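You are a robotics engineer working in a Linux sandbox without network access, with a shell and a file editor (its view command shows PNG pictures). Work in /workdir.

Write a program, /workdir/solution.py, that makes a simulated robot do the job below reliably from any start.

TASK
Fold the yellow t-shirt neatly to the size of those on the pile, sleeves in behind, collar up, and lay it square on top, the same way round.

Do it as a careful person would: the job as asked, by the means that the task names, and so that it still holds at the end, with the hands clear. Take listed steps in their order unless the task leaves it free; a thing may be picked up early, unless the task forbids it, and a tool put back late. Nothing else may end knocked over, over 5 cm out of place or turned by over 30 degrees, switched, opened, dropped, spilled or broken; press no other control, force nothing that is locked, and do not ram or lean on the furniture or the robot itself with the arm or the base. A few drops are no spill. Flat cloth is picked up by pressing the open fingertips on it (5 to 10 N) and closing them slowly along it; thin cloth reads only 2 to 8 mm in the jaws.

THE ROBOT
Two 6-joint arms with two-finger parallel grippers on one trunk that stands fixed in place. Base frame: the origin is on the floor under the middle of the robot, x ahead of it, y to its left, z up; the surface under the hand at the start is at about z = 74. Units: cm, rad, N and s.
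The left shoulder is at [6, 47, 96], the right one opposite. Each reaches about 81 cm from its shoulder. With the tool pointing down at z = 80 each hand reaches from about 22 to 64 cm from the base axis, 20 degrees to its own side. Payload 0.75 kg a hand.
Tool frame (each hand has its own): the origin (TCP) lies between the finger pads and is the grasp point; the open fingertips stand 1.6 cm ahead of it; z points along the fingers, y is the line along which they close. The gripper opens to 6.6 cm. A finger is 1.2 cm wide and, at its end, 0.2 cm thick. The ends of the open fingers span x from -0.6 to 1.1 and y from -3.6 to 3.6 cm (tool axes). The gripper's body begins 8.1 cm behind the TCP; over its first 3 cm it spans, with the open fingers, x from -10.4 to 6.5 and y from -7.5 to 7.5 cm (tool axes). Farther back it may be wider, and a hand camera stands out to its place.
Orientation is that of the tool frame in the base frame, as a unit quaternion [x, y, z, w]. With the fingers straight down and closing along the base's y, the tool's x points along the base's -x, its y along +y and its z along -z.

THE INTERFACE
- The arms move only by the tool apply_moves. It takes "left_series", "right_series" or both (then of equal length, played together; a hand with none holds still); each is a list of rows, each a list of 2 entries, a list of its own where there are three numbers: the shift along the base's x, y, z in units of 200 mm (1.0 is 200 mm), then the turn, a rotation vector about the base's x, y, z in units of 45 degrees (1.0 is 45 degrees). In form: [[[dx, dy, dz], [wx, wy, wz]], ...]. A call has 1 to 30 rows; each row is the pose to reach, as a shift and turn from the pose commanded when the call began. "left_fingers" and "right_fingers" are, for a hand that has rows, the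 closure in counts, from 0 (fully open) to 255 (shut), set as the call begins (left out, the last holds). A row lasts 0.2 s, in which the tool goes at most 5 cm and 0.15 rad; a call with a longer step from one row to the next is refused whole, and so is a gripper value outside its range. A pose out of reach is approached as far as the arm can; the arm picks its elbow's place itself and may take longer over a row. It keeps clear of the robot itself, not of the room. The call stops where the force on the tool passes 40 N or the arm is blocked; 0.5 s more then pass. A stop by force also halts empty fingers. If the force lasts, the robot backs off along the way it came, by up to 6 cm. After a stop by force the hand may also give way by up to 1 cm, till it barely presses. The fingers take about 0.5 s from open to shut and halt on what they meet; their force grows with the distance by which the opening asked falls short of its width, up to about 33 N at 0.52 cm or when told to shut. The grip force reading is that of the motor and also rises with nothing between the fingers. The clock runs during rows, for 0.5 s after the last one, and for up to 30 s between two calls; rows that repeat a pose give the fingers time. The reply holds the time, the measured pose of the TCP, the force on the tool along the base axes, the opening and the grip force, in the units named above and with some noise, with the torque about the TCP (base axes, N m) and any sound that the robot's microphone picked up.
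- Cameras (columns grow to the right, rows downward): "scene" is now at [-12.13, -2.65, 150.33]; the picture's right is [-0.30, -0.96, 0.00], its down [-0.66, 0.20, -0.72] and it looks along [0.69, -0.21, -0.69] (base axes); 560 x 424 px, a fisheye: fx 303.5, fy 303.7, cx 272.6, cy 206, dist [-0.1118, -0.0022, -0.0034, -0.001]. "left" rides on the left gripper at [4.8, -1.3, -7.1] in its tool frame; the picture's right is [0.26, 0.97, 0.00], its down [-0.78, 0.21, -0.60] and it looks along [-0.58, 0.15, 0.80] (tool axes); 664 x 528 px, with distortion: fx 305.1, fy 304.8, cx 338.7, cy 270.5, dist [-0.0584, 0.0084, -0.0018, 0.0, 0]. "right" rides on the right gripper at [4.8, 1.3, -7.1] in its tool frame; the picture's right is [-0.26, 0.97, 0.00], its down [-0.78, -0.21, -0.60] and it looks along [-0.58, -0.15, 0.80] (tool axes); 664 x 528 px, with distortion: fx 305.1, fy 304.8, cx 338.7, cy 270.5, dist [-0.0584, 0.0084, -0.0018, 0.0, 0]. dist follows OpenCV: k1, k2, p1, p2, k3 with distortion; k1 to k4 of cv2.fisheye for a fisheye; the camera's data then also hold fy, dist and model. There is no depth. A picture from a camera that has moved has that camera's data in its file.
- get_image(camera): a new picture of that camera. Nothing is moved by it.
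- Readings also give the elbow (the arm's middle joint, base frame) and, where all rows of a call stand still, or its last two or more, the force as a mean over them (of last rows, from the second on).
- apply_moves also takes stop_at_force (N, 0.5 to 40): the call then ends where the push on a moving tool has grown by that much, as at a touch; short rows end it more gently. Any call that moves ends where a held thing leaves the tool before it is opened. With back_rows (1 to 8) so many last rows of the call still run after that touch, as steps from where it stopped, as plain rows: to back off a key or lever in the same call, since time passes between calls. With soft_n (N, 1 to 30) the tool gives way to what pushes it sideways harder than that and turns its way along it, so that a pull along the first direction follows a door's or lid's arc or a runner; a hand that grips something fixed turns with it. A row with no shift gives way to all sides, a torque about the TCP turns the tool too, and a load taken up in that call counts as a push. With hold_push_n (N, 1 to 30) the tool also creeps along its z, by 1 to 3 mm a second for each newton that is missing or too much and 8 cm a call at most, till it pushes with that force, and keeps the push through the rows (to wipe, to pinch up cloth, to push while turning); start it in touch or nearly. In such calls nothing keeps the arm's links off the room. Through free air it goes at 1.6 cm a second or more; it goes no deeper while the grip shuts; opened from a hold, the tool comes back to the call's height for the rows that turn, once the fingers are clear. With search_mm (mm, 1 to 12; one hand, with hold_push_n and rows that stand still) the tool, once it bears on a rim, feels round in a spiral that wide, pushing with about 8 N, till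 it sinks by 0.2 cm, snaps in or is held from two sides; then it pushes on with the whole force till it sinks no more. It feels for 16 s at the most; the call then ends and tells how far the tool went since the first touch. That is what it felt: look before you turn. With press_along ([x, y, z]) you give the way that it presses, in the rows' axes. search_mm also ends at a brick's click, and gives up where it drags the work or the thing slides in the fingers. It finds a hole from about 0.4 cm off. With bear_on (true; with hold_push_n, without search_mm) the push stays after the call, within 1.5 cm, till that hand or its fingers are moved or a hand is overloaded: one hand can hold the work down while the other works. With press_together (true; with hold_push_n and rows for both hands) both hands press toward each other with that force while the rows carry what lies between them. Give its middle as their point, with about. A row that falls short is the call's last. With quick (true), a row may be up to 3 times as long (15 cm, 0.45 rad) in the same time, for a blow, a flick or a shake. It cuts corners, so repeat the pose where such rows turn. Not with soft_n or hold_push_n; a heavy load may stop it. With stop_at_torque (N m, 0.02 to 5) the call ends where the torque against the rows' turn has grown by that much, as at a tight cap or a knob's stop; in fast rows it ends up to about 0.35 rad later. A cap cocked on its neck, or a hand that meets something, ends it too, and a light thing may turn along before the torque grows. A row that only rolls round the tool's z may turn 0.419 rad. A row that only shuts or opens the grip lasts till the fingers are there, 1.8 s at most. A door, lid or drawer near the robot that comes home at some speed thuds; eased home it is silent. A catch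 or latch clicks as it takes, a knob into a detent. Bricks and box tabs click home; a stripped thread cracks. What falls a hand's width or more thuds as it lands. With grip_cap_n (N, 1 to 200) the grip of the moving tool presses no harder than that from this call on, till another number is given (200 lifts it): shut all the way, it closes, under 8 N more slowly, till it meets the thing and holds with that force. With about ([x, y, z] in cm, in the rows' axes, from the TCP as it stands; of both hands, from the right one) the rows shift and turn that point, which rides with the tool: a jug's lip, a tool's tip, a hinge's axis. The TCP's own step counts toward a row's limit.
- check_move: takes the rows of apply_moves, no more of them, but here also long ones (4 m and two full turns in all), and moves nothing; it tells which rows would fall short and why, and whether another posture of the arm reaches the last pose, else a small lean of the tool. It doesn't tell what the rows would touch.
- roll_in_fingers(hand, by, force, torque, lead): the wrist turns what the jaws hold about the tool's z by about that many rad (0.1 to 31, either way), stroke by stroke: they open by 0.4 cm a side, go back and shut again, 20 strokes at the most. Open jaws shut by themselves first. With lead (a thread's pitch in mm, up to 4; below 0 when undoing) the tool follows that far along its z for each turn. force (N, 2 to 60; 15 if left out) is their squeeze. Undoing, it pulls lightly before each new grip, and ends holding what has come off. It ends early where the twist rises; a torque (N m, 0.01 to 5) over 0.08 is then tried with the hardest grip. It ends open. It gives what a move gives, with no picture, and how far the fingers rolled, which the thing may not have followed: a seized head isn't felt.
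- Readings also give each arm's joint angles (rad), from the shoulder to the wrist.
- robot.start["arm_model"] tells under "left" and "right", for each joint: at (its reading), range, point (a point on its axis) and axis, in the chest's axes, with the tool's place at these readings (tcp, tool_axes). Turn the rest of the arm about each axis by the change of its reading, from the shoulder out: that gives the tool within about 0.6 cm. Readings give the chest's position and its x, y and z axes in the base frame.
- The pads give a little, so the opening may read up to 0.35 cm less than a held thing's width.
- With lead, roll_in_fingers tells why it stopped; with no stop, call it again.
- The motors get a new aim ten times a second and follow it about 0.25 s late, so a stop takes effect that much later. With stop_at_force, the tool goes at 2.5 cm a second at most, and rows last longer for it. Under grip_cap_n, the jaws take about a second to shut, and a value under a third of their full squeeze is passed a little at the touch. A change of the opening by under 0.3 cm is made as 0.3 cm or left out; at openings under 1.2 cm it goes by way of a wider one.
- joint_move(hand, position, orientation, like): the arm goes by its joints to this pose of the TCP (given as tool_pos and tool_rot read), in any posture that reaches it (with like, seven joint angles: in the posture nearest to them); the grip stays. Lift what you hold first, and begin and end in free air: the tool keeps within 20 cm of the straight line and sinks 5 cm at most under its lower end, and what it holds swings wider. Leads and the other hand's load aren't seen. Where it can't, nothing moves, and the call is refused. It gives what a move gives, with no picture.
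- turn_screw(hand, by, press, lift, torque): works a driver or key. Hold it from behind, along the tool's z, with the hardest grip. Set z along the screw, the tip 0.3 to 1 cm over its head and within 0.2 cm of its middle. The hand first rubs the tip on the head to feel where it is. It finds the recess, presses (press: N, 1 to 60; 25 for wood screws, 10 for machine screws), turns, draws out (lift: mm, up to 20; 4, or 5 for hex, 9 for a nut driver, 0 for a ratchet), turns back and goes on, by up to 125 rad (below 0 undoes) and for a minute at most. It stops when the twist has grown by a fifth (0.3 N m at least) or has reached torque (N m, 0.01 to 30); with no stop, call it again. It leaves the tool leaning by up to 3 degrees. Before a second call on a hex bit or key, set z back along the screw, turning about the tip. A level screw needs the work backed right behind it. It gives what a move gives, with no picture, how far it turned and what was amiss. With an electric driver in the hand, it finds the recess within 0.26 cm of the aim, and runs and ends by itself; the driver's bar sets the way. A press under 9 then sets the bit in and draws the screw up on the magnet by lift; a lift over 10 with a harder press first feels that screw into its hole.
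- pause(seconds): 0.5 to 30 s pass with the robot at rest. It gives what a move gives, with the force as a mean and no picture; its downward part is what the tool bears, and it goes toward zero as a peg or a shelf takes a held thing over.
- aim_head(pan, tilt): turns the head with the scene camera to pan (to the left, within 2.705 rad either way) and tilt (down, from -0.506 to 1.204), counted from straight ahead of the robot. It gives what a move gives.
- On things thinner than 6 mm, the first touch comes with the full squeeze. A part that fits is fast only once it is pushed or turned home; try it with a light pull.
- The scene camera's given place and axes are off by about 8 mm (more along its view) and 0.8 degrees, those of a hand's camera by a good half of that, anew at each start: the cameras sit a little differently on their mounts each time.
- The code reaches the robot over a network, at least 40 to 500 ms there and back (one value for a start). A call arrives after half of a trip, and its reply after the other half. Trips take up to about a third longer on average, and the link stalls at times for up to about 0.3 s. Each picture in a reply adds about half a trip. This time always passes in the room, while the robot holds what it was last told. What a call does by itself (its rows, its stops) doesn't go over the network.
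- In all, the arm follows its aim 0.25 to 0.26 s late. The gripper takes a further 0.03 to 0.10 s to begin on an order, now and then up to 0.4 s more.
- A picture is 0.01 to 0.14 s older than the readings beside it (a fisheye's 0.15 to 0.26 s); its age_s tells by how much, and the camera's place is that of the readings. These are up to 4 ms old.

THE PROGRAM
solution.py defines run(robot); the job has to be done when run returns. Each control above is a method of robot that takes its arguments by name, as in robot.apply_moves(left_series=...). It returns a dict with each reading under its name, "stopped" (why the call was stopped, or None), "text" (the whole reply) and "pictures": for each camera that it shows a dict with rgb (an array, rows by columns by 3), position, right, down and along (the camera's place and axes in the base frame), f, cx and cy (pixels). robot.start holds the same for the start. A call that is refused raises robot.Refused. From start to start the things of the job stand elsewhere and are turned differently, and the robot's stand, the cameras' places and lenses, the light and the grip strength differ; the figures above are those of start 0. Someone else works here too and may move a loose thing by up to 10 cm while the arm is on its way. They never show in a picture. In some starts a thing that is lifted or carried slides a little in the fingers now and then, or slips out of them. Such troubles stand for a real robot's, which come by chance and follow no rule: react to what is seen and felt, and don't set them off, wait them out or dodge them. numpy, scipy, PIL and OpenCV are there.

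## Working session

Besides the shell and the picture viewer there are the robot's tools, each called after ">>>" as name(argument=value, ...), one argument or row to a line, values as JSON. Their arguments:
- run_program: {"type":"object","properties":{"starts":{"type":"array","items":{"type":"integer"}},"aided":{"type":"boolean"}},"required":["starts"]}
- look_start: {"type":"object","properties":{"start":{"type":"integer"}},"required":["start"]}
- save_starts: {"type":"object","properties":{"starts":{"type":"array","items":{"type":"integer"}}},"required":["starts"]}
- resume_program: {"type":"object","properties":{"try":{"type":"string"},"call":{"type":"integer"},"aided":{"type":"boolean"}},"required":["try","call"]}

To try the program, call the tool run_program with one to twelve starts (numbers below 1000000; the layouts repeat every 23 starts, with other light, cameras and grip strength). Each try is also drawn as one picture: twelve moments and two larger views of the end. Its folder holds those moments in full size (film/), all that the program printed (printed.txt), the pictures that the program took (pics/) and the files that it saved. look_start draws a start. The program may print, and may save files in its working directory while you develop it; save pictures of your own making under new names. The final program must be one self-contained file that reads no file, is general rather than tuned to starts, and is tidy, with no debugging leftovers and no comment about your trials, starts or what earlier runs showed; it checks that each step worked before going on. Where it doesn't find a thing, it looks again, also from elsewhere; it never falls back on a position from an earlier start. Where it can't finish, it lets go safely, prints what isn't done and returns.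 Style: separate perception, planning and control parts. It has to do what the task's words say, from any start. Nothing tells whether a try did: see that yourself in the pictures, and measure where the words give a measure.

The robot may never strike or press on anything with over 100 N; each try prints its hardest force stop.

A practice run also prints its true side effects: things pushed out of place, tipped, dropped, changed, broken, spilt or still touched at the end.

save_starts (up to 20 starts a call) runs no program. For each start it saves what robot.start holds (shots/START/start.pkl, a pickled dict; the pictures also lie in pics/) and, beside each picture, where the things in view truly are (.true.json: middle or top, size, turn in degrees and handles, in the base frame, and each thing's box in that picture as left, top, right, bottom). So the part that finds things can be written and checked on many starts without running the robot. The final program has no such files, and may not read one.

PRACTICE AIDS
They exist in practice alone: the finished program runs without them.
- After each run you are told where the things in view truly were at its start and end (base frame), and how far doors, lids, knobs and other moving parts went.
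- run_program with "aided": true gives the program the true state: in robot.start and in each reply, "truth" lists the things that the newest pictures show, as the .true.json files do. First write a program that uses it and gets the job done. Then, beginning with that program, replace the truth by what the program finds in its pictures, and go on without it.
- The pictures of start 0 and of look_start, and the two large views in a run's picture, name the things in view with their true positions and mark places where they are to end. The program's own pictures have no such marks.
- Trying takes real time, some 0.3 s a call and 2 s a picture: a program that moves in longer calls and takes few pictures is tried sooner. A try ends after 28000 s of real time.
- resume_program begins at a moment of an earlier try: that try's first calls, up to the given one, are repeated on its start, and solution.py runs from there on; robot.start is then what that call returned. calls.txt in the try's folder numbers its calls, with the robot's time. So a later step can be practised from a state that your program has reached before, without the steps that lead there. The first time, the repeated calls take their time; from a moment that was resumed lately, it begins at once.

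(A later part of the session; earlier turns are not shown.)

```bash
cd /workdir; wc -l src/*.py dev/*.py; cat src/a_head.py src/b_see.py
```

```text
    98 src/a_head.py
   202 src/b_see.py
   181 src/c_plan.py
   223 src/d_control.py
   141 src/e_job.py
    12 dev/an3.py
    25 dev/an3b.py
    34 dev/cam.py
     8 dev/cmp.py
   217 dev/ctl.py
    40 dev/dry.py
    27 dev/e1.py
    37 dev/e2.py
    24 dev/e3.py
    37 dev/e4.py
    14 dev/e5.py
    71 dev/e6.py
   111 dev/e7.py
   123 dev/e8.py
   144 dev/e9.py
    67 dev/head8.py
    23 dev/kin.py
    58 dev/lib0.py
    61 dev/lib1.py
     4 dev/mk.py
     6 dev/mk2.py
    12 dev/mont.py
     9 dev/om.py
    29 dev/ops.py
    37 dev/p1.py
    28 dev/st.py
    11 dev/t1.py
    25 dev/t2.py
    17 dev/t3.py
   106 dev/tail.py
     9 dev/v1.py
    20 dev/v2.py
    39 dev/v3.py
    17 dev/v4.py
    28 dev/v5.py
    16 dev/v6.py
    29 dev/v7.py
    41 dev/v8.py
    11 dev/v9.py
    16 dev/vt.py
     4 dev/w1.py
    18 dev/w2.py
  2510 total
"""Folds a t-shirt that lies on its front and lays it on a pile of folded ones.

The shirt is turned face up by its hem. Each side is then pinched up along its
crease, so that side and sleeve hang free and are laid under; with the first
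side the shirt is also swung round to the pile's way. The strip is picked up
across its middle, which folds it in half, and laid on the pile. As that takes
both hands, the pile is slid into their reach first and back to its place last.

Lengths are in cm and angles in degrees, in the base frame.
"""
import itertools

import cv2
import numpy as np
from scipy import ndimage, optimize
from scipy.spatial.transform import Rotation as Rot

HANDS = ('left', 'right')
SIDE = {'left': 1, 'right': -1}
TABLE = 74.15
TIP = 1.6
OPEN = 6.6
DOWN = Rot.from_quat([0, 1, 0, 0])


class Trouble(Exception):
    """A step did not work."""


def unit(deg):
    return np.array([np.cos(np.radians(deg)), np.sin(np.radians(deg))])


def bearing(v):
    return np.degrees(np.arctan2(v[1], v[0]))


def wrap(deg):
    return (deg + 180) % 360 - 180


def xyz(xy, z):
    return np.array([xy[0], xy[1], z], float)


class Frame:
    """Axes in the table's plane: u runs towards the collar, v to the left of it."""

    def __init__(self, origin, heading):
        self.origin, self.heading = np.array(origin, float), float(heading)
        self.u = unit(heading)
        self.v = np.array([-self.u[1], self.u[0]])

    def at(self, u, v=0.0):
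        return self.origin + np.multiply.outer(u, self.u) + np.multiply.outer(v, self.v)

    def local(self, points):
        return (np.asarray(points) - self.origin) @ np.array([self.u, self.v]).T

    def moved(self, u=0.0, v=0.0, turn=0.0):
        return Frame(self.at(u, v), self.heading + turn)

    def offset(self, other):
        """The u, v and turn that lead to the other frame."""
        return np.r_[self.local(other.origin), wrap(other.heading - self.heading)]


class Pose:
    """The point between the fingertips. The fingers close along unit(yaw + 90) and point down, tilted towards lean."""

    def __init__(self, p, yaw, lean=(0, 0)):
        self.p, self.yaw, self.lean = np.array(p, float), float(yaw), np.array(lean, float)
        tilt = np.hypot(*self.lean) + 1e-9
        self.along = xyz(np.sin(np.radians(tilt)) * self.lean / tilt, -np.cos(np.radians(tilt)))
        self.tcp = self.p - TIP * self.along

    @staticmethod
    def lean_towards(way):
        return np.degrees(np.arctan2(np.hypot(way[0], way[1]), -way[2])) * unit(bearing(way))

    @classmethod
    def of_tool(cls, tcp, rotation):
        along = rotation.apply([0, 0, 1])
        unturned = cls(tcp + TIP * along, 0, cls.lean_towards(along))
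        return cls(unturned.p, -np.degrees((unturned.rotation.inv() * rotation).as_rotvec()[2]), unturned.lean)

    @property
    def rotation(self):
        return Rot.from_rotvec(np.radians([self.lean[1], -self.lean[0], 0])) * Rot.from_rotvec([0, 0, np.radians(self.yaw)]) * DOWN

    def moved(self, xy=(0, 0), z=0.0):
        return Pose(self.p + xyz(xy, z), self.yaw, self.lean)

    def at(self, z):
        return Pose(xyz(self.p, z), self.yaw, self.lean)

    def toward(self, other, share):
        return Pose(*(a + (b - a) * share for a, b in ((self.p, other.p), (self.yaw, other.yaw), (self.lean, other.lean))))


# ---------------------------------------------------------------- perception

# Half of the shirt's outline as (u, v), from the hem to the nape; u = 0 joins the collar's tips.
PATTERN = np.array([(-39.2, 0), (-39.2, 15), (-16.6, 15), (-17.4, 19), (-9.1, 23.8), (-2.7, 11.6), (0, 4.8), (-0.9, 2.8), (-1.2, 0)])
LENGTH, HALF_WIDTH = -PATTERN[0, 0], PATTERN[1, 1]
FACE_UP_LENGTH = LENGTH - 3.5       # once the hem is turned in
# Half of a folded shirt's outline, about its middle.
FOLDED = np.array([(-10.4, 0), (-10.1, 4.5), (-9, 7.6), (-7, 8.4), (7, 8.7), (8.9, 4.6), (8.6, 0)])
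PILE_HEIGHT = 4.0
CELL = 0.25
GRID_X, GRID_Y = np.arange(14, 80, CELL), np.arange(-68, 50, CELL)


def outline_of(half, spacing=0.5):
    """Evenly spaced points round a symmetric shape."""
    corners = np.vstack([half, half[::-1] * [1, -1]])
    return np.vstack([np.linspace(a, b, int(np.linalg.norm(b - a) / spacing), endpoint=False) for a, b in zip(corners, corners[1:])])


def least_squares(misfit, start, step, **options):
    """Fit with wide central differences, which ride over the grain of a picture."""
    def slopes(x):
        return np.array([(misfit(x + d) - misfit(x - d)) / (2 * step) for d in step * np.eye(len(x))]).T
    return optimize.least_squares(misfit, start, jac=slopes, ftol=1e-4, xtol=1e-4, **options)


class Camera:
    """The head's fisheye, with a correction of its place (cm) and of its axes (a rotation vector)."""

    def __init__(self, picture, correction=np.zeros(6)):
        self.picture = picture
        self.place = np.array(picture['position']) + correction[:3]
        self.axes = Rot.from_rotvec(correction[3:]).apply([picture[k] for k in ('right', 'down', 'along')])

    def pixel(self, points):
        p, k = self.picture, self.picture['dist']
        x, y, z = np.moveaxis((points - self.place) @ self.axes.T, -1, 0)
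        r = np.hypot(x, y) + 1e-9
        t = np.arctan2(r, z)
        t = t * (1 + k[0] * t ** 2 + k[1] * t ** 4 + k[2] * t ** 6 + k[3] * t ** 8)
        return np.stack([p['f'] * x / r * t + p['cx'], p['fy'] * y / r * t + p['cy']], -1)

    def colours(self, pixels):
        pixels = pixels.astype(np.float32)
        return cv2.remap(self.picture['rgb'].astype(np.float32), pixels[..., 0], pixels[..., 1], cv2.INTER_LINEAR)


def find_fingertip(camera, pose):
    """The pixel at which the dark, shut fingers end, or None."""
    tip, root = camera.pixel(np.array([pose.p, pose.p - 3 * pose.along]))
    axes = Frame(tip, bearing(tip - root))
    u, v = np.meshgrid(np.arange(-22, 20, 0.25), np.arange(-22, 22, 0.25), indexing='ij')
    light = cv2.GaussianBlur(camera.colours(axes.at(u, v)).max(-1), (0, 0), 2)
    black, ground = np.percentile(light, 2), np.percentile(light[u > 8], 20)
    labels, count = ndimage.label(light < (black + ground) / 2)
    if not count or black > 0.6 * ground:
        return None
    finger = labels == 1 + np.bincount(labels[labels > 0] - 1).argmax()
    end = u[finger].max()
    return axes.at(end, v[finger & (u > end - 3)].mean()) if end < u.max() else None


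def fit_calibration(sightings, upright):
    """The camera's correction and each arm's joint offsets, from where the fingertips were seen.

    A sighting is (hand, picture, the tip's place as read, its shift for each joint, pixel). With the hand
    upright the offsets hardly move the tip; upright gives each hand's shift for each joint there.
    """
    spread = np.r_[0.9, 0.4, 0.8, np.radians([0.45, 0.45, 0.45]), np.radians([2, 1.2, 1.2, 4, 1.5, 1] * 2)]

    def unpack(x):
        x = x * spread
        return x[:6], {'left': x[6:12], 'right': x[12:]}

    def misses(x):
        correction, offsets = unpack(x)
        return np.array([Camera(picture, correction).pixel(tip + shifts @ offsets[hand]) - pixel for hand, picture, tip, shifts, pixel in sightings])

    def misfit(x):
        return np.r_[misses(x).ravel() / 0.6, np.ravel([upright[h] @ offsets for h, offsets in unpack(x)[1].items()]) / 0.3, x]

    x = least_squares(misfit, np.zeros(18), 0.05, loss='soft_l1', f_scale=2).x
    if np.median(np.linalg.norm(misses(x), axis=1)) > 2:
        raise Trouble('the camera does not show the fingertips where they should be')
    return unpack(x)


class TopView:
    """What a picture shows in the plane at height z: yellow cloth, and where the robot hides the view."""

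    def __init__(self, camera, z=TABLE + 0.4):
        self.camera, self.z = camera, z
        self.xy = np.stack(np.meshgrid(GRID_X, GRID_Y, indexing='ij'), -1)
        pixels = camera.pixel(np.dstack([self.xy, np.full(self.xy.shape[:2], z)]))
        self.rgb = cv2.GaussianBlur(camera.colours(pixels), (0, 0), 0.8)
        warmth, light = self.rgb[..., 0] - self.rgb[..., 2], self.rgb.sum(-1) + 1
        yellow, table = warmth > 0.2 * light + 10, warmth < -0.06 * light
        if yellow.sum() * CELL ** 2 < 50 or not table.any():
            raise Trouble('no yellow cloth is in view')
        self.yellow = warmth > (np.median(warmth[yellow]) + np.median(warmth[table])) / 2
        cloth = ndimage.binary_fill_holes(ndimage.binary_opening(self.yellow, iterations=2))
        dark = ~cloth & (light < 0.55 * np.median(light[table])) & (warmth > -0.07 * light)
        self.hidden = ndimage.binary_dilation(ndimage.binary_opening(dark, iterations=2), iterations=4)
        self.cloth = cloth
        inside, outside = (cv2.distanceTransform(np.uint8(mask), cv2.DIST_L2, cv2.DIST_MASK_PRECISE) for mask in (cloth, ~cloth))
        self.depth = cv2.GaussianBlur(np.where(cloth, inside - 0.5, 0.5 - outside) * CELL, (0, 0), 1)

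    def sample(self, field, points):
        cells = np.moveaxis((points - [GRID_X[0], GRID_Y[0]]) / CELL, -1, 0)
        return ndimage.map_coordinates(field, cells, output=float, order=1, mode='nearest')

    def new_cloth(self, earlier):
        """The area (cm2) of cloth that lies where the earlier view showed bare table."""
        return np.sum(self.cloth & (earlier.depth < -1) & ~earlier.hidden) * CELL ** 2

    def fit(self, frame, outline):
        """The frame moved so that the outline lies on the cloth's edge, and the share of it that does."""
        for reach in (2.0, 0.5):
            seen = outline[self.sample(self.hidden, frame.at(*outline.T)) < 0.5]
            if len(seen) < 0.3 * len(outline):
                return frame, 0.0

            def misfit(x):
                return np.r_[self.sample(self.depth, frame.moved(*x).at(*seen.T)), 0.05 * x]

            frame = frame.moved(*least_squares(misfit, np.zeros(3), 0.1, loss='cauchy', f_scale=reach).x)
        return frame, np.mean(np.abs(self.sample(self.depth, frame.at(*seen.T))) < 0.8)

    def edge(self, starts, direction, reach=30.0):
        """Median distance from the starts to the cloth's edge that way; nan if the edge is hidden."""
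        steps = np.arange(0, reach, 0.1)
        lines = starts[:, None] + steps[:, None] * direction
        first = (self.sample(self.depth, lines) < 0).argmax(1)
        valid = (first > 0) & (self.sample(self.hidden, lines[np.arange(len(lines)), first]) < 0.5)
        return float(np.median(steps[first[valid]])) if valid.any() else np.nan

    def search(self, polygon, headings, near=None):
        """The frame in which the polygon covers most cloth and least bare table, with little cloth just round it."""
        votes = np.where(self.cloth, 1, np.where(self.hidden, 0, -1))[::4, ::4].astype(np.float32)
        middle = (polygon.max(0) + polygon.min(0)) / 2
        size, best = int(np.linalg.norm(polygon - middle, axis=1).max()) + 3, (-np.inf, None)
        for heading in headings:
            stamp = np.zeros((2 * size + 1, 2 * size + 1), np.float32)
            cv2.fillPoly(stamp, [np.int32(np.round(Frame((size, size), heading).at(*(polygon - middle).T)[:, ::-1]))], 1)
            stamp = 2 * stamp - cv2.dilate(stamp, np.ones((5, 5)))
            score = cv2.filter2D(votes, -1, stamp, borderType=cv2.BORDER_CONSTANT) / np.abs(stamp).sum()
            if near is not None:
                score[np.linalg.norm(self.xy[::4, ::4] - near, axis=-1) > 14] = -1
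            i, j = np.unravel_index(score.argmax(), score.shape)
            if score[i, j] > best[0]:
                best = (score[i, j], Frame(self.xy[4 * i, 4 * j], heading).moved(*-middle))
        return best[1]


def find_shirt(view, headings, left=np.inf, right=np.inf, length=LENGTH):
    """Frame of a shirt that is folded under at these distances from its middle line and cut to this length."""
    outline = outline_of(PATTERN)
    shape = np.clip(outline, [-length, -right], [0, left])
    firm = (shape == outline).all(1)
    if length < LENGTH:
        firm &= (np.abs(outline[:, 1]) < 11) | (outline[:, 0] < -19)
    folds = (outline[:, 1] > left) | (outline[:, 1] < -right)
    frame, share = view.fit(view.search(shape, headings), shape[firm | (folds & (left + right < 2 * HALF_WIDTH))])
    if share < 0.55:
        raise Trouble('the shirt does not lie as it should')
    return frame


def side_edges(view, frame, first, last):
    """How far the cloth reaches to the left and to the right of the frame's middle line, from u = first to last."""
    starts = frame.at(np.linspace(first, last, 9))
    return np.array([view.edge(starts, frame.v), view.edge(starts, -frame.v)])


def length_along(view, shirt, v):
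    """From the collar's tips to the hem, about this far to the left of the middle line."""
    length = 25 + view.edge(shirt.at(-25, v + np.linspace(-2, 2, 5)), -shirt.u)
    return length if abs(length - FACE_UP_LENGTH) < 4 else FACE_UP_LENGTH


def find_pile(view, outline, near=None):
    """Frame of the pile. Without a last known one, its collar is at the end away from the print."""
    if near is not None:
        frame, share = view.fit(view.search(outline, near.heading + np.arange(-18, 19, 6), near.origin), outline)
    else:
        frame = view.search(outline, range(0, 180, 6))
        marks = (np.abs(frame.local(view.xy)).max(-1) < 7) & view.cloth
        paleness = view.rgb[..., 2][marks] / view.rgb[..., 0][marks]
        way = bearing(frame.origin - view.xy[marks][paleness > np.percentile(paleness, 98)].mean(0))
        frame, share = view.fit(frame.moved(turn=90 * np.round(wrap(way - frame.heading) / 90)), outline)
    if share < 0.5:
        raise Trouble('the pile is not in view')
    return frame


def outline_about(view, frame):
    """The outline of the cloth round the frame's origin, in that frame."""
    ways = np.array([unit(angle) for angle in range(0, 360, 3)])
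    outline = ways * [[view.edge(frame.origin[None], frame.at(*way) - frame.origin)] for way in ways]
    return outline[~np.isnan(outline[:, 0])]
```

```bash
cd /workdir; cat src/c_plan.py
```

```text
# ---------------------------------------------------------------- planning

MOUNT_EDGE, MOUNT_TOP = 17.4, 83.3      # the plate that carries the arms
LIP = 4.3                               # from the hem to where it is pinched
HEM_INSET, TAUT = 2.4, 0.8
CREASE_AT_COLLAR, CREASE_AT_HEM = 9.0, 8.3
STRIP_HALF_WIDTH = 8.4
HALF_FOLD, HALF_FOLD_GRIP = 19.0, 4.6
FOLD_BEYOND_GRIP = 2.3


def tour_for_calibration():
    """Pairs of poses that show the shut fingers' ends, from nearly upright to nearly level."""
    stops = (((40, 20, 98), (0, -30)), ((35, 25, 83), (-30, -5)), ((52, 25, 83), (-10, -15)), ((40, 12, 85), (0, -65)))
    return [{h: Pose(np.multiply(p, (1, s, 1)), -90 * s, np.multiply(lean, (1, s))) for h, s in SIDE.items()} for p, lean in stops]


def parked(yaws):
    return {h: Pose([38, SIDE[h] * 40, 102], yaws[h]) for h in HANDS}


def mount_clearance(pose):
    """How far the gripper's body keeps from the arms' plate."""
    back, side = unit(pose.yaw), unit(pose.yaw + 90)
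    corners = pose.p - 9.7 * pose.along + np.array([xyz(a * back + b * side, 0) for a, b in ((2, 7.5), (2, -7.5), (-3, 7.5), (-3, -7.5), (-6.5, 0))])
    corners[:, 2] += (corners[:, :2] - pose.p[:2] + 9.7 * pose.along[:2]) @ pose.along[:2]
    return np.maximum(corners[:, 0] - MOUNT_EDGE, corners[:, 2] - MOUNT_TOP - 1).min()


def fits_by_mount(arm, pose):
    return mount_clearance(pose) > 0.2 and mount_clearance(arm.as_read(pose)) > 0.4


def grip_pose(arm, xy, yaw, lean=0.0, z=TABLE):
    """The pose nearest to this yaw and lean that is in reach and has both fingertips level."""
    changes = sorted(itertools.product(range(-25, 26, 5), range(-70, 71, 2)), key=lambda c: 1.2 * abs(c[0]) + abs(c[1]))
    for turn, more in changes:
        pose = Pose(xyz(xy, z), yaw + turn, (lean + more) * unit(yaw + turn))
        if abs(lean + more) <= 50 and arm.stretch(pose) <= arm.EASY_STRETCH and fits_by_mount(arm, pose):
            return pose
    raise Trouble(f'the {arm.name} hand cannot reach the cloth')


def plan_turn_over(arms, shirt, pile):
    """Grips at the hem, and the way that lifts the shirt and lays it down on its back, collar to the near left."""
    def hands(frame, z, lean=0, half=HALF_WIDTH - 1.8):
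        return {h: Pose(xyz(frame.at(0, SIDE[h] * half), TABLE + z), frame.heading - SIDE[h] * 90, lean * frame.u) for h in HANDS}

    for lip in np.arange(LIP, 10, 0.2):
        hem, drop = shirt.moved(lip - LENGTH), LENGTH - 2.2 - lip
        grips = hands(hem, 0, half=HALF_WIDTH - 2)
        if all(fits_by_mount(arms[h], grips[h]) for h in HANDS):
            break
    clear = np.array([0, max(0.0, pile.at(*outline_of(FOLDED).T)[:, 1].max() + 15)])
    first, last = Frame(clear + (25.7, 25.5), -39), Frame(clear + (54, -1), -45)

    def laying(short):
        share = short / np.linalg.norm(last.origin - first.origin)
        return Frame(last.origin + (first.origin - last.origin) * share, last.heading + (first.heading - last.heading) * share)

    way = [(hands(hem.moved(1), 4), 2.5), (hands(hem.moved(6), 20, 10), 3.5),
           (hands(first.moved(4), drop + 3, 15), 3.5), (hands(first, drop + 3, 15), 2),
           (hands(first.moved(3), drop - 1, 10), 2), (hands(laying(drop / 2 + 3), drop / 2), 2.5),
           (hands(laying(5.5), 3.5), 2.5), (hands(last, 1.8), 2)]
    return grips, way, last


def crease_points(shirt, side, length):
    """Where the left hand (by the collar) and the right one (by the hem) pinch the crease of a side."""
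    return {'left': shirt.at(-4.7, side * CREASE_AT_COLLAR), 'right': shirt.at(HEM_INSET - length, side * CREASE_AT_HEM)}


def plan_first_side(arms, shirt, length):
    """Grips on the left crease, and the way that hangs the shirt from it, swings it round and lays it down collar away."""
    points = crease_points(shirt, 1, length)
    grips = {'left': grip_pose(arms['left'], points['left'], shirt.heading - 180, 8),
             'right': grip_pose(arms['right'], points['right'], shirt.heading)}
    crease = Frame(points['left'], bearing(points['left'] - points['right']) % 360)
    span = np.linalg.norm(points['left'] - points['right']) + TAUT
    drop = CREASE_AT_COLLAR + PATTERN[:, 1].max() + 0.2

    def hands(collar_end, heading, z, left_lean=(0, 0), right_lean=(0, 0)):
        line = Frame(collar_end, heading)
        return {'left': Pose(xyz(line.origin, TABLE + z), heading - 180, line.at(*left_lean) - line.origin),
                'right': Pose(xyz(line.at(-span), TABLE + z), heading, line.at(*right_lean) - line.origin)}

    way = [({h: grips[h].moved(-0.5 * crease.v, 3) for h in HANDS}, 2.2), (hands(crease.at(0, -7), crease.heading, 17, (-10, 0)), 3),
           (hands((36, 19.5), 125, drop, (-8, 0)), 3), (hands((44, 12), 90, drop), 3), (hands((53, 0), 45, drop, right_lean=(5, 0)), 3),
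           (hands((55, -7.5), 22, drop - 1, right_lean=(8, 0)), 2), (hands((55, -5), 21, drop - 4.5, right_lean=(8, 0)), 2),
           (hands((54.8, 7), 18, 15.5, right_lean=(5, 0)), 2.2), (hands((54.5, 19.5), 16, 3, right_lean=(3, 12)), 2.2),
           (hands((54.5, 23.5), 15, 1.2, right_lean=(3, 20)), 1.6)]
    return grips, way, Frame((54.5, 23.5), 105)


def plan_second_side(arms, shirt, length):
    """Grips on the right crease, and the way that draws the side and sleeve in and lays the crease back over them."""
    points, lift = crease_points(shirt, -1, length), {'left': 13.5, 'right': 9}
    grips = {'left': grip_pose(arms['left'], points['left'], shirt.heading), 'right': grip_pose(arms['right'], points['right'], shirt.heading, 8)}
    way = [({h: grips[h].moved(z=2) for h in HANDS}, 2.2),
           ({h: grips[h].moved((lift[h] + 0.3) * shirt.v, lift[h] + 0.5) for h in HANDS}, 2.2),
           ({h: grips[h].moved((lift[h] / 2 - 0.7) * shirt.v, lift[h] / 2) for h in HANDS}, 1.8),
           ({h: grips[h].moved(0.3 * shirt.v, 0.8) for h in HANDS}, 1.8)]
    return grips, way, shirt.moved(turn=-90)


def plan_half_fold(arms, strip, pile):
    """Grips across the strip, and the way that hangs it in half and lays it on the pile from the collar's end."""
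    middle, lean = strip.moved(-HALF_FOLD), 35
    grips = {h: grip_pose(arms[h], middle.at(0, SIDE[h] * HALF_FOLD_GRIP), strip.heading - 90, SIDE[h] * lean, TABLE + 0.3) for h in HANDS}
    last = pile.moved(FOLDED[0, 0] + FOLD_BEYOND_GRIP + 0.4)
    first = last.moved(HALF_FOLD - 0.5)
    free = HALF_FOLD + 2

    def hands(frame, z):
        return {h: Pose(xyz(frame.at(0, SIDE[h] * (HALF_FOLD_GRIP + 0.1)), TABLE + z), frame.heading - 90, -SIDE[h] * lean * frame.v) for h in HANDS}

    way = [(hands(middle, 3), 2), (hands(middle, free), 2.5), (hands(first.moved(0, 16), PILE_HEIGHT + free), 2.5),
           (hands(first, PILE_HEIGHT + free), 2), (hands(first.moved(-1), PILE_HEIGHT + free - 4), 1.5),
           (hands(first.moved(-9.5), PILE_HEIGHT + 9.5), 1.8), (hands(last, PILE_HEIGHT + 1.5), 1.8)]
    return grips, way, last.moved(turn=180)


class Push:
    """A slide of the pile by two fingertips at the foot of one side: its way, in degrees from the collar's, and the arc."""
    WAYS = (0, 90, 180, -90)
    LEAN, HEIGHT, GYRATION = 28, TABLE + 1.0, 10.0
    MOST = np.array([40, 25, 2.2])

    def __init__(self, pile, way, length, drift, bend):
        self.pile, self.way, self.length, self.drift, self.bend = pile, way, length, drift, bend
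        self.aside = -(np.radians(bend) * self.GYRATION ** 2 + 9 * np.sin(np.radians(drift))) / np.cos(np.radians(drift))

    def pile_after(self, travel):
        turn = self.bend * travel
        return Frame(self.pile.origin + travel * unit(self.pile.heading + self.way + self.drift + turn / 2), self.pile.heading + turn)

    def hand(self, travel, depth, skew=0.0):
        ahead = self.pile_after(travel).moved(turn=self.way)
        return Pose(xyz(ahead.at(-depth, np.clip(self.aside, -4.5, 4.5)), self.HEIGHT), ahead.heading + skew, self.LEAN * unit(ahead.heading + skew))

    def strain(self, arm, depth):
        """By how much the push asks more than the fingers, the arm or the room give."""
        excess = [abs(self.aside) - 7]
        for pose in (self.hand(0, depth + 2), self.hand(self.length, depth)):
            excess += [arm.stretch(pose) - arm.LONGEST_STRETCH - 1, 0.8 - mount_clearance(pose), (abs(arm.roll(pose)) - 165) / 5]
        return np.maximum(excess, 0)


def shortfall(pile, goal, slack):
    """How far the pile lies outside the slack about the goal; four degrees count as a centimetre."""
    return np.maximum(np.abs(goal.offset(pile)) - slack, 0) / [1, 1, 4]


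def plan_push(arm, pile, goal, slack, depths):
    """The first of the one or two pushes that bring the pile to the goal most easily."""
    def pushes(x, ways):
        chain = []
        for way, arc in zip(ways, x.reshape(-1, 3) * Push.MOST):
            chain.append(Push(chain[-1].pile_after(chain[-1].length) if chain else pile, way, *arc))
        return chain

    def misfit(x, ways):
        chain = pushes(x, ways)
        return np.r_[shortfall(chain[-1].pile_after(chain[-1].length), goal, slack), 0.35 * x,
                     2 * np.concatenate([push.strain(arm, depths[push.way]) for push in chain])]

    best = (np.inf, None)
    for count in (1, 2):
        for ways in itertools.permutations(Push.WAYS, count):
            effort = 0.15 * count
            if effort >= best[0]:
                break
            ahead = [np.clip((goal.origin - pile.origin) @ unit(pile.heading + way), 1, 39) / Push.MOST[0] for way in ways]
            fit = optimize.least_squares(misfit, np.ravel([(a, 0, 0) for a in ahead]), args=(ways,), bounds=([0, -1, -1] * count, 1),
                                         x_scale=[0.1, 1, 1] * count, ftol=0.01, max_nfev=15)
            first = pushes(fit.x, ways)[0]
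            if fit.cost + effort < best[0] and first.length > 0.3 and first.strain(arm, depths[first.way]).max() < 0.5:
                best = (fit.cost + effort, first)
    return best[1]
```

```bash
cd /workdir; cat src/d_control.py
```

```text
# ---------------------------------------------------------------- control

class Arm:
    """An arm's kinematics, its readings and what it was last told."""
    EASY_STRETCH, LONGEST_STRETCH = 57.5, 58.8
    FRICTION_LAG = np.radians([0.2, 1.0, 0.45, 0.3, 0.2, 0.15])

    def __init__(self, name, start):
        model, chest = start['arm_model'][name], np.array(start['chest position'])
        self.name = name
        self.joints = [i for i, axis in enumerate(model['axis']) if np.linalg.norm(axis) > 0.5]
        self.zero = np.array(model['at'])[self.joints]
        self.points = np.array(model['point'])[self.joints] + chest
        self.axes = np.array(model['axis'])[self.joints]
        self.axes /= np.linalg.norm(self.axes, axis=1)[:, None]
        self.tcp, self.tool_axes = np.array(model['tcp']) + chest, Rot.from_matrix(np.array(model['tool_axes']).T).as_matrix()
        self.shoulder, self.hand_length = self.points[1], np.linalg.norm(self.tcp - self.points[4])
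        self.offsets, self.lag = np.zeros(6), np.zeros(6)
        self.read(start)
        self.settle(self.pose)

    def read(self, reply):
        self.reply = reply
        angles = np.array(reply[self.name + '_joint angles'])[self.joints]
        tool = np.array(reply[self.name + '_tool_pos']), Rot.from_quat(reply[self.name + '_tool_rot'])
        self.pose = self.unwound(Pose.of_tool(*self.shifted(*tool, angles, self.offsets)))
        self.angles, self.width = angles + self.offsets, reply[self.name + '_gripper_width']

    def calibrate(self, offsets):
        """From now on take the joints to stand this far from their readings."""
        self.offsets = offsets
        self.read(self.reply)
        self.settle(self.pose)

    def wrist(self, pose):
        return pose.tcp - self.hand_length * pose.along - self.shoulder

    def stretch(self, pose):
        return np.linalg.norm(self.wrist(pose))

    def roll(self, pose):
        return wrap(pose.yaw - bearing(self.wrist(pose)))

    def unwound(self, pose):
        """The pose with its yaw counted so that the wrist passes none of its stops on the way to another."""
        return Pose(pose.p, bearing(self.wrist(pose)) + self.roll(pose), pose.lean)

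    def within_reach(self, pose):
        """The pose, leant away from the shoulder as far as the arm's length asks."""
        straight = Pose(pose.p, pose.yaw, Pose.lean_towards(pose.p - self.shoulder))

        def excess(share):
            return self.stretch(pose.toward(straight, share)) - self.LONGEST_STRETCH

        if excess(0) <= 0:
            return pose
        return straight if excess(1) >= 0 else pose.toward(straight, optimize.brentq(excess, 0, 1, xtol=0.003))

    def forward(self, angles):
        """The TCP, the tool's rotation and their Jacobian."""
        turned, shift, points, axes = np.eye(3), np.zeros(3), [], []
        for turn, axis, point in zip(Rot.from_rotvec(self.axes * (angles - self.zero)[:, None]).as_matrix(), self.axes, self.points):
            points.append(turned @ point + shift)
            axes.append(turned @ axis)
            shift, turned = shift + turned @ (point - turn @ point), turned @ turn
        tcp, axes = turned @ self.tcp + shift, np.array(axes)
        return tcp, Rot.from_matrix(turned @ self.tool_axes), np.vstack([np.cross(axes, tcp - np.array(points)).T, axes.T])

    def inverse(self, pose, angles):
        weight, wanted = np.array([1, 1, 1, 20, 20, 20.]), pose.rotation
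        for _ in range(20):
            tcp, rotation, jacobian = self.forward(angles)
            error = np.r_[pose.tcp - tcp, (wanted * rotation.inv()).as_rotvec()] * weight
            if np.abs(error).max() < 0.01:
                break
            jacobian = jacobian * weight[:, None]
            step = np.linalg.solve(jacobian.T @ jacobian + 0.3 * np.eye(6), jacobian.T @ error)
            angles = angles + step * min(1, 0.4 / np.abs(step).max())
        return angles

    def shifted(self, tcp, rotation, angles, change):
        """Where the tool gets by this change of the joints."""
        (p0, r0, _), (p1, r1, _) = self.forward(angles), self.forward(angles + change)
        return tcp + p1 - p0, r1 * r0.inv() * rotation

    def tip_shifts(self, pose):
        """The fingertips' shift for a radian of each joint."""
        jacobian = self.forward(self.inverse(pose, self.angles))[2]
        return jacobian[:3] + np.cross(jacobian[3:].T, TIP * pose.along).T

    def as_read(self, pose):
        return Pose.of_tool(*self.shifted(pose.tcp, pose.rotation, self.inverse(pose, self.angles), -self.offsets))

    def led(self, pose, angles):
        """The command under which the joints' offsets and friction leave the tool at the pose."""
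        return self.shifted(pose.tcp, pose.rotation, angles, self.lag - self.offsets)

    def commands(self, path, pressing):
        angles, commands = self.inverse(self.goal, self.angles), [self.command]
        for pose in path:
            before, angles = angles, self.inverse(pose, angles)
            if not pressing:
                change = angles - before
                self.lag = self.lag + (self.FRICTION_LAG * np.sign(change) - self.lag) * np.clip(np.abs(change) / np.radians(0.5), 0, 1)
            commands.append(self.led(pose, angles))
        return commands

    def settle(self, goal, pressing=False, stopped=False):
        """Take up where a call has left the arm, so that the next one makes up for its sag."""
        self.goal = goal
        if stopped:
            self.goal, self.lag = self.pose, np.zeros(6)
        elif pressing:
            sink = np.linalg.lstsq(self.forward(self.angles)[2], [0, 0, -0.5, 0, 0, 0], rcond=None)[0]
            self.lag = sink + self.FRICTION_LAG * np.clip(sink / np.radians(0.2), -1, 1)
            self.goal = Pose(self.pose.p, goal.yaw, goal.lean)
        self.command = self.led(self.pose, self.angles)


class Hands:
    """Moves and grips of both arms."""
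    HELD = 0.17
    TRAVEL_HEIGHT = 85

    def __init__(self, robot):
        self.robot = robot
        self.arms = {h: Arm(h, robot.start) for h in HANDS}

    def goals(self, hands=HANDS):
        return {h: self.arms[h].goal for h in hands}

    def play(self, paths, opening=None, **options):
        """Follow equally long paths, a row for each pose. Returns why that was cut short, or None."""
        pressing = 'hold_push_n' in options
        paths = {h: [self.arms[h].within_reach(pose) for pose in path] for h, path in paths.items()}
        commands = [self.arms[h].commands(path, pressing) for h, path in paths.items()]
        rows = []
        for before, after in zip(zip(*commands), list(zip(*commands))[1:]):
            steps = [(b[0] - a[0], (b[1] * a[1].inv()).as_rotvec()) for a, b in zip(before, after)]
            parts = 1 + int(max(max(np.linalg.norm(shift) / 4.95, np.linalg.norm(turn) / 0.148) for shift, turn in steps))
            rows += [[(p + shift * i / parts, Rot.from_rotvec(turn * i / parts) * r) for (p, r), (shift, turn) in zip(before, steps)]
                     for i in range(1, parts + 1)]
        if opening is not None:
            options.update({h + '_fingers': int(round(255 * (1 - opening / OPEN))) for h in paths})
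        stopped = None
        while rows and not stopped:
            count = self.rows_in_call(rows, [self.arms[h].command[1] for h in paths])
            for h, series in zip(paths, zip(*rows[:count])):
                p0, r0 = self.arms[h].command
                options[h + '_series'] = [[((p - p0) / 20).tolist(), ((r * r0.inv()).as_rotvec() / (np.pi / 4)).tolist()] for p, r in series]
                self.arms[h].command = series[-1]
            reply, rows = self.robot.apply_moves(**options), rows[count:]
            stopped = reply['stopped'] or next((f'{key}: {value}' for key, value in reply.items() if 'approached as far' in key), None)
        for h, arm in self.arms.items():
            arm.read(reply)
            if h in paths:
                arm.settle(paths[h][-1], pressing, stopped)
        return stopped

    @staticmethod
    def rows_in_call(rows, rotations):
        """As many as a call takes, short of half a turn."""
        for count, row in enumerate(rows[:30]):
            if any((r * r0.inv()).magnitude() > 2.9 for (_, r), r0 in zip(row, rotations)):
                return count
        return 30

    def follow(self, way, **options):
        """Go in straight lines by the way's poses, each with the length of a row; the hands arrive together."""
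        now = self.goals(way[0][0])
        paths = {h: [] for h in now}
        for poses, stride in way:
            poses = {h: self.arms[h].unwound(pose) for h, pose in poses.items()}
            count = 1 + int(max(max(np.linalg.norm(poses[h].tcp - now[h].tcp) / stride,
                                    np.hypot(poses[h].yaw - now[h].yaw, np.linalg.norm(poses[h].lean - now[h].lean)) / 7.7) for h in now))
            for h in now:
                paths[h] += [now[h].toward(poses[h], i / count) for i in range(1, count + 1)]
            now = poses
        return self.play(paths, **options)

    def stay(self, hands, rows, **options):
        return self.play({h: [self.arms[h].goal] * rows for h in hands}, **options)

    def travel(self, poses, opening=None, then=()):
        """Go to the poses over whatever lies on the table."""
        way = [{h: pose.at(max(pose.p[2], self.TRAVEL_HEIGHT)) for h, pose in stage.items()} for stage in (self.goals(poses), poses)]
        return self.follow([(stage, 4.5) for stage in way] + list(then or [(poses, 4.5)]), opening=opening)

    def hover(self, grips, opening):
        """Bring the open fingertips to just over the cloth; tells whether they got there."""
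        near = {h: pose.moved(z=0.7 + 0.6 * np.linalg.norm(pose.along[:2])) for h, pose in grips.items()}
        self.travel(grips, opening, [({h: pose.moved(z=3.3) for h, pose in near.items()}, 4.5), (near, 2.2)])
        return self.near(near, 2)

    def near(self, poses, distance):
        return all(np.linalg.norm(self.arms[h].pose.p - pose.p) < distance for h, pose in poses.items())

    def pinch(self, grips):
        """Press on the cloth and shut the fingers along it; a hand that comes up empty tries again."""
        for force, opening in ((6, None), (8, 6), (9, OPEN)):
            if opening:
                self.play({h: [self.arms[h].goal.moved(z=1.5)] * 3 for h in grips}, opening, grip_cap_n=200)
                self.follow([({h: pose.moved(z=0.7) for h, pose in grips.items()}, 1)])
            press = dict(hold_push_n=force, press_along=[0, 0, -1])
            self.play({h: [pose.at(self.arms[h].goal.p[2])] * 4 for h, pose in grips.items()}, **press)
            if self.stay(grips, 6, opening=0, grip_cap_n=30, **press):
                self.stay(grips, 5, opening=0)
            grips = {h: pose for h, pose in grips.items() if self.arms[h].width < self.HELD}
            if not grips:
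                return True
        return False

    def carry(self, way):
        stopped = self.follow(way)
        if not self.near(way[-1][0], 3) or any(arm.width < self.HELD for arm in self.arms.values()):
            raise Trouble(f'the shirt was not carried all the way ({stopped or "a hand is empty"})')

    def release(self, outward):
        """Open a little and slide off the fold that way."""
        self.stay(HANDS, 1, opening=2.8)
        self.follow([({h: pose.moved(far * outward, z) for h, pose in self.goals().items()}, stride) for far, z, stride in ((2.5, 0, 2.2), (3.5, 7, 4))])
```

```bash
cd /workdir; cat src/e_job.py; cat dev/mk2.py dev/tail.py
```

```text
# ---------------------------------------------------------------- the job

HALF_FOLD_OPENING = 5


class Job:
    PUSHER = 'right'

    def __init__(self, robot):
        self.robot, self.hands = robot, Hands(robot)
        self.arms = self.hands.arms
        self.correction = np.zeros(6)
        self.pile, self.pile_outline, self.pile_level = None, outline_of(FOLDED), TABLE + 3.3

    def camera(self):
        return Camera(self.robot.get_image(camera='scene')['pictures']['scene'], self.correction)

    def look(self, left_yaw, right_yaw):
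        """The camera's picture with both hands out of the way, turned as they are needed next."""
        self.hands.travel(parked({'left': left_yaw, 'right': right_yaw}), 5)
        return self.camera()

    def see_pile(self, camera):
        self.pile = find_pile(TopView(camera, self.pile_level), self.pile_outline, self.pile)
        return self.pile

    def calibrate(self):
        """Find how the head's camera sits and how far the joints are off, from where it shows the fingertips."""
        self.robot.aim_head(pan=0.0, tilt=0.9)
        upright = {h: arm.tip_shifts(Pose([40, SIDE[h] * 20, 82], 0)) for h, arm in self.arms.items()}
        sightings = []
        for poses in tour_for_calibration():
            self.hands.follow([(poses, 4.5), (poses, 4.5)], opening=0)
            camera = self.camera()
            for h, arm in self.arms.items():
                pixel = find_fingertip(camera, arm.pose)
                if pixel is not None:
                    sightings.append((h, camera.picture, arm.pose.p + arm.pose.rotation.apply([0.3, 0, -0.2]), arm.tip_shifts(arm.pose), pixel))
        if len(sightings) < 5:
            raise Trouble('the camera does not show the fingertips')
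        self.correction, offsets = fit_calibration(sightings, upright)
        for h, arm in self.arms.items():
            arm.calibrate(offsets[h])

    def fold(self, yaws, plan, opening=5):
        """Look, pinch where the plan says unless something has moved meanwhile, carry and let go."""
        for _ in range(4):
            camera = self.look(*yaws)
            view = TopView(camera)
            grips, way, end = plan(camera, view)
            if not self.hands.hover(grips, opening) or TopView(self.camera()).new_cloth(view) > 15:
                continue
            if self.hands.pinch(grips):
                self.hands.carry(way)
                self.hands.release(end.u)
                return end
            self.hands.stay(HANDS, 2, opening=5)
        raise Trouble('the cloth could not be pinched up')

    def turn_over(self):
        def plan(camera, view):
            return plan_turn_over(self.arms, find_shirt(view, range(-180, 180, 6)), self.see_pile(camera))

        return self.fold((-90, 90), plan).heading + 180

    def fold_first_side(self, heading):
        def plan(_, view):
            shirt = find_shirt(view, heading + np.arange(-30, 31, 6), length=FACE_UP_LENGTH)
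            return plan_first_side(self.arms, shirt, length_along(view, shirt, CREASE_AT_HEM))

        return self.fold((heading - 180, heading), plan).heading - 90

    def fold_second_side(self, heading):
        def plan(_, view):
            shirt = find_shirt(view, heading + np.arange(-30, 31, 6), STRIP_HALF_WIDTH, length=FACE_UP_LENGTH)
            return plan_second_side(self.arms, shirt, length_along(view, shirt, -CREASE_AT_HEM))

        return self.fold((heading, heading), plan).heading + 90

    def lay_on_pile(self, heading):
        def plan(camera, view):
            strip = find_shirt(view, heading + np.arange(-30, 31, 6), STRIP_HALF_WIDTH, STRIP_HALF_WIDTH, FACE_UP_LENGTH)
            left, right = side_edges(view, strip, -HALF_FOLD - 3, -HALF_FOLD + 5)
            return plan_half_fold(self.arms, strip.moved(0, (left - right) / 2), self.see_pile(camera))

        self.fold((heading - 90, heading - 90), plan, HALF_FOLD_OPENING)

    def slide_pile(self, goal, slack):
        """Push the pile to the goal, a stretch at a time. What each look shows of the fingers' hold on a side serves the next."""
        arm, last = self.arms[self.PUSHER], None
        depths, skews = {0: 10.5, 90: 9.5, 180: 9.8, -90: 9.5}, dict.fromkeys(Push.WAYS, 0.0)
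        for count in range(8):
            if not shortfall(self.pile, goal, slack * (1 + max(0, count - 2) / 4)).any():
                break
            push = plan_push(arm, self.pile, goal, 0.4 * slack, depths)
            if push is None:
                break
            depth, skew = depths[push.way], skews[push.way]
            travel = push.length if push.length < 6 else min(12, 0.6 * push.length)
            stroke = [({arm.name: push.hand(part, depth, skew)}, 1.2) for part in np.linspace(0, travel, 2 + int(travel / 3))]
            if last is not None and last.way == push.way:
                lead_in = (arm.goal.moved(-0.8 * unit(arm.goal.yaw)), push.hand(0, depth + 0.8, skew))
            else:
                self.withdraw(last)
                self.hands.travel({arm.name: push.hand(0, depth + 2.5, skew).moved(z=1.5)}, OPEN)
                lead_in = (push.hand(0, depth + 1.5, skew),)
            self.hands.follow([({arm.name: pose}, 1.6) for pose in lead_in] + stroke)
            last, before, self.pile = push, self.pile, push.pile_after(travel)
            ahead = self.see_pile(self.camera()).moved(turn=push.way)
            if np.linalg.norm(before.offset(self.pile)[:2]) > 0.5:
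                depths[push.way] = np.clip(-ahead.local(arm.goal.p[:2])[0], depth - 1.5, depth + 1.5)
            else:
                depths[push.way] -= min(travel, 0.7)
            if travel > 3:
                skews[push.way] = np.clip(wrap(arm.goal.yaw - ahead.heading), -12, 12)
        self.withdraw(last)

    def withdraw(self, push):
        if push is not None:
            arm = self.arms[self.PUSHER]
            self.hands.follow([({arm.name: arm.goal.moved(-far * unit(arm.goal.yaw), z)}, 2.5) for far, z in ((1.5, 0.3), (2.5, 8))])

    def do(self):
        self.calibrate()
        heading = self.fold_second_side(self.fold_first_side(self.turn_over()))
        home = self.see_pile(self.look(heading - 90, self.pile.heading + 90))
        self.slide_pile(Frame((35.5, -17.3), 3), np.array([4.5, 1.7, 13]))
        self.lay_on_pile(heading)
        self.pile_level += 0.7
        self.pile_outline = outline_about(TopView(self.look(-60, self.pile.heading - 90), self.pile_level), self.pile)
        self.slide_pile(home, np.array([1, 1, 4]))
        self.see_pile(self.look(-60, self.arms['right'].goal.yaw))


def run(robot):
    try:
        Job(robot).do()
    except Trouble as trouble:
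        print('Not done:', trouble)
"""mk2.py variant.py start... : builds solution.py from src + development tail"""
import sys, pickle, glob
tab=[(*pickle.load(open(f'/workdir/shots/{s}/start.pkl','rb'))['head pan, tilt'],i) for i,s in enumerate(sys.argv[2:])]
src=''.join(open(f).read() for f in sorted(glob.glob('/workdir/src/[a-e]_*.py')))
open('/workdir/solution.py','w').write(src+open('/workdir/dev/tail.py').read()+f'\nKEYS={tab}\n'+open(sys.argv[1]).read())
print(len({t[:2] for t in tab}),'distinct keys')


# ================= development only
import traceback
np.set_printoptions(precision=1, suppress=True, linewidth=200)
STATE = {'clock': 0, 'truth': None, 'pic': -1, 'calls': 0}
def log(*a):
    with open('log.txt', 'a') as f: print(f"[{STATE['clock']:.0f} c{STATE['calls']}]", *a, file=f)

class Proxy:
    def __init__(self, robot): self._r = robot; self.start = robot.start; self.Refused = robot.Refused
    def __getattr__(self, name):
        f = getattr(self._r, name)
        def call(**kw):
            r = f(**kw); STATE['calls'] += 1; STATE['clock'] = r.get('clock', STATE['clock'])
            if name == 'get_image' and r.get('truth'): STATE['truth'] = r['truth']
            return r
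        return call

def true_things():
    t = STATE['truth'] or []
    shirt = [x for x in t if x['name'] == 'yellow t-shirt']
    slabs = sorted([x for x in t if x['name'] != 'yellow t-shirt' and 'shirt' in x['name']], key=lambda x: -x['centre'][2])
    return (shirt[0] if shirt else None), slabs

def fs(f): return f'({f.origin[0]:.1f},{f.origin[1]:.1f},{f.heading:.0f})'
def wrapf(owner, name, after):
    f = owner[name] if isinstance(owner, dict) else getattr(owner, name)
    def g(*a, **k):
        r = f(*a, **k); after(r, *a, **k); return r
    if isinstance(owner, dict): owner[name] = g
    else: setattr(owner, name, g)

def state(hands):
    return ' | '.join(f"{h[0]} {a.pose.p} e{a.pose.p - a.goal.p} y{a.pose.yaw:.0f} l{np.hypot(*a.pose.lean):.0f} w{a.width}" for h, a in hands.arms.items())
def on_shirt(r, *a, **k):
    s, _ = true_things()
    log('shirt', fs(r), *(['neck err', r.moved(-0.7).local(s['neck'][:2]), 'top', s['top_z'], 'open', s['lies_open']] if s else []))
def on_pile(r, *a, **k):
    _, slabs = true_things()
    log('pile', fs(r), *[f"true {r.offset(Frame(s['centre'][:2], s['yaw'] + 90))}" for s in slabs])
G = globals()
wrapf(G, 'find_shirt', on_shirt); wrapf(G, 'find_pile', on_pile)
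wrapf(G, 'side_edges', lambda r, *a: log('edges', r))
wrapf(G, 'plan_push', lambda p, *a: log('push', p and f'way {p.way} len {p.length:.1f} drift {p.drift:.0f} turn {p.bend * p.length:.0f} aside {p.aside:.1f} depth {a[-1][p.way]:.1f}'))
wrapf(Hands, 'play', lambda r, self, *a, **k: r and log('STOP', r.replace('out of reach, approached as far as the arm can', '')[:150], state(self)))
wrapf(Hands, 'pinch', lambda r, self, *a: log('pinch', r, state(self)))
wrapf(Hands, 'carry', lambda r, self, *a: log('laid', state(self)))
wrapf(TopView, 'new_cloth', lambda r, *a: log('new cloth', r))

def onplane(cam, uv, z):
    p = cam.picture; K = np.array([[p['f'], 0, p['cx']], [0, p['fy'], p['cy']], [0, 0, 1]])
    n = cv2.fisheye.undistortPoints(np.asarray(uv, float).reshape(-1, 1, 2), K, np.array(p['dist'], float)).reshape(-1, 2)
    d = np.c_[n, np.ones(len(n))] @ cam.axes
    return cam.place + d * ((z - cam.place[2]) / d[:, 2:])

def truth_correction(pic, t):
    cam0 = Camera(pic); v = TopView(cam0); sp = np.array([.8, .8, .8, .014, .014, .014])
    c = np.array(t['own_corners'])[:, :2]; tf = Frame((c[0] + c[1]) / 2, bearing(c[1] - c[0]) - 90).moved(LENGTH)
    o = outline_of(PATTERN); o = o[v.sample(v.hidden, tf.at(*o.T)) < 0.5]; o = o[tf.at(*o.T)[:, 0] > 25]
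    P = np.c_[tf.at(*o.T), np.full(len(o), 74.55)]
    res = lambda x: np.r_[v.sample(v.depth, onplane(cam0, Camera(pic, x * sp).pixel(P), v.z)[:, :2]) / 0.8, x]
    x = np.zeros(6)
    for f in (3, 0.7): x = least_squares(res, x, 0.05, loss='soft_l1', f_scale=f).x
    return x * sp

def on_calibrated(r, job):
    if USE_TRUTH:
        pic = job.look(-90, 90).picture; s, _ = true_things()
        if s:
            x = truth_correction(pic, s); P = np.array([[30, 10, 74.5], [55, 10, 74.5], [37, -17, 74.5], [45, -45, 74.5]])
            d = onplane(Camera(pic, job.correction), Camera(pic, x).pixel(P), 74.5) - P
            log('calibration error', d[:, :2].ravel(), 'raw', (onplane(Camera(pic), Camera(pic, x).pixel(P), 74.5) - P)[:, :2].ravel())
            np.save('corr_true.npy', x)
            
    np.save('corr.npy', job.correction)
wrapf(Job, 'calibrate', on_calibrated)
wrapf(G, 'fit_calibration', lambda r, s, u: log('calibrated', len(s), r[0] * [1, 1, 1, 57, 57, 57], *[np.degrees(o) for o in r[1].values()]))
wrapf(G, 'length_along', lambda r, *a: log('length', round(r, 1)))
def on_outline(r, view, frame):
    s, slabs = true_things(); log('outline', r.min(0), r.max(0))
    if s:
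        top = Frame(slabs[0]['centre'][:2], slabs[0]['yaw'] + 90)
        log('packet neck', top.local(s['neck'][:2]), 'centre', top.local(s['centre'][:2]), 'corners', top.local(np.array(s['corners'])[:, :2]).ravel(), 'top', s['top_z'], 'pile moved', frame.offset(top))
wrapf(G, 'outline_about', on_outline)

def close_up(job):
    hands, p = job.hands, job.pile
    hands.travel({'right': Pose(xyz(p.at(-1), 99), p.heading, -15 * p.u)}, OPEN)
    job.robot.get_image(camera='right')
    s, slabs = true_things()

def run(robot):
    pan = robot.start['head pan, tilt']
    v = min(KEYS, key=lambda e: abs(e[0] - pan[0]) + abs(e[1] - pan[1]))[2]
    G.update(variant(v)); log('variant', v, variant(v))
    job = Job(Proxy(robot))
    try:
        job.do()
        s, slabs = true_things()
        if s:
            top = Frame(slabs[0]['centre'][:2], slabs[0]['yaw'] + 90)
            log('END neck', top.local(s['neck'][:2]), 'centre', top.local(s['centre'][:2]), 'corners', top.local(np.array(s['corners'])[:, :2]).ravel(), 'top', s['top_z'])
        close_up(job)
    except Exception:
        log(traceback.format_exc()[-600:])
```

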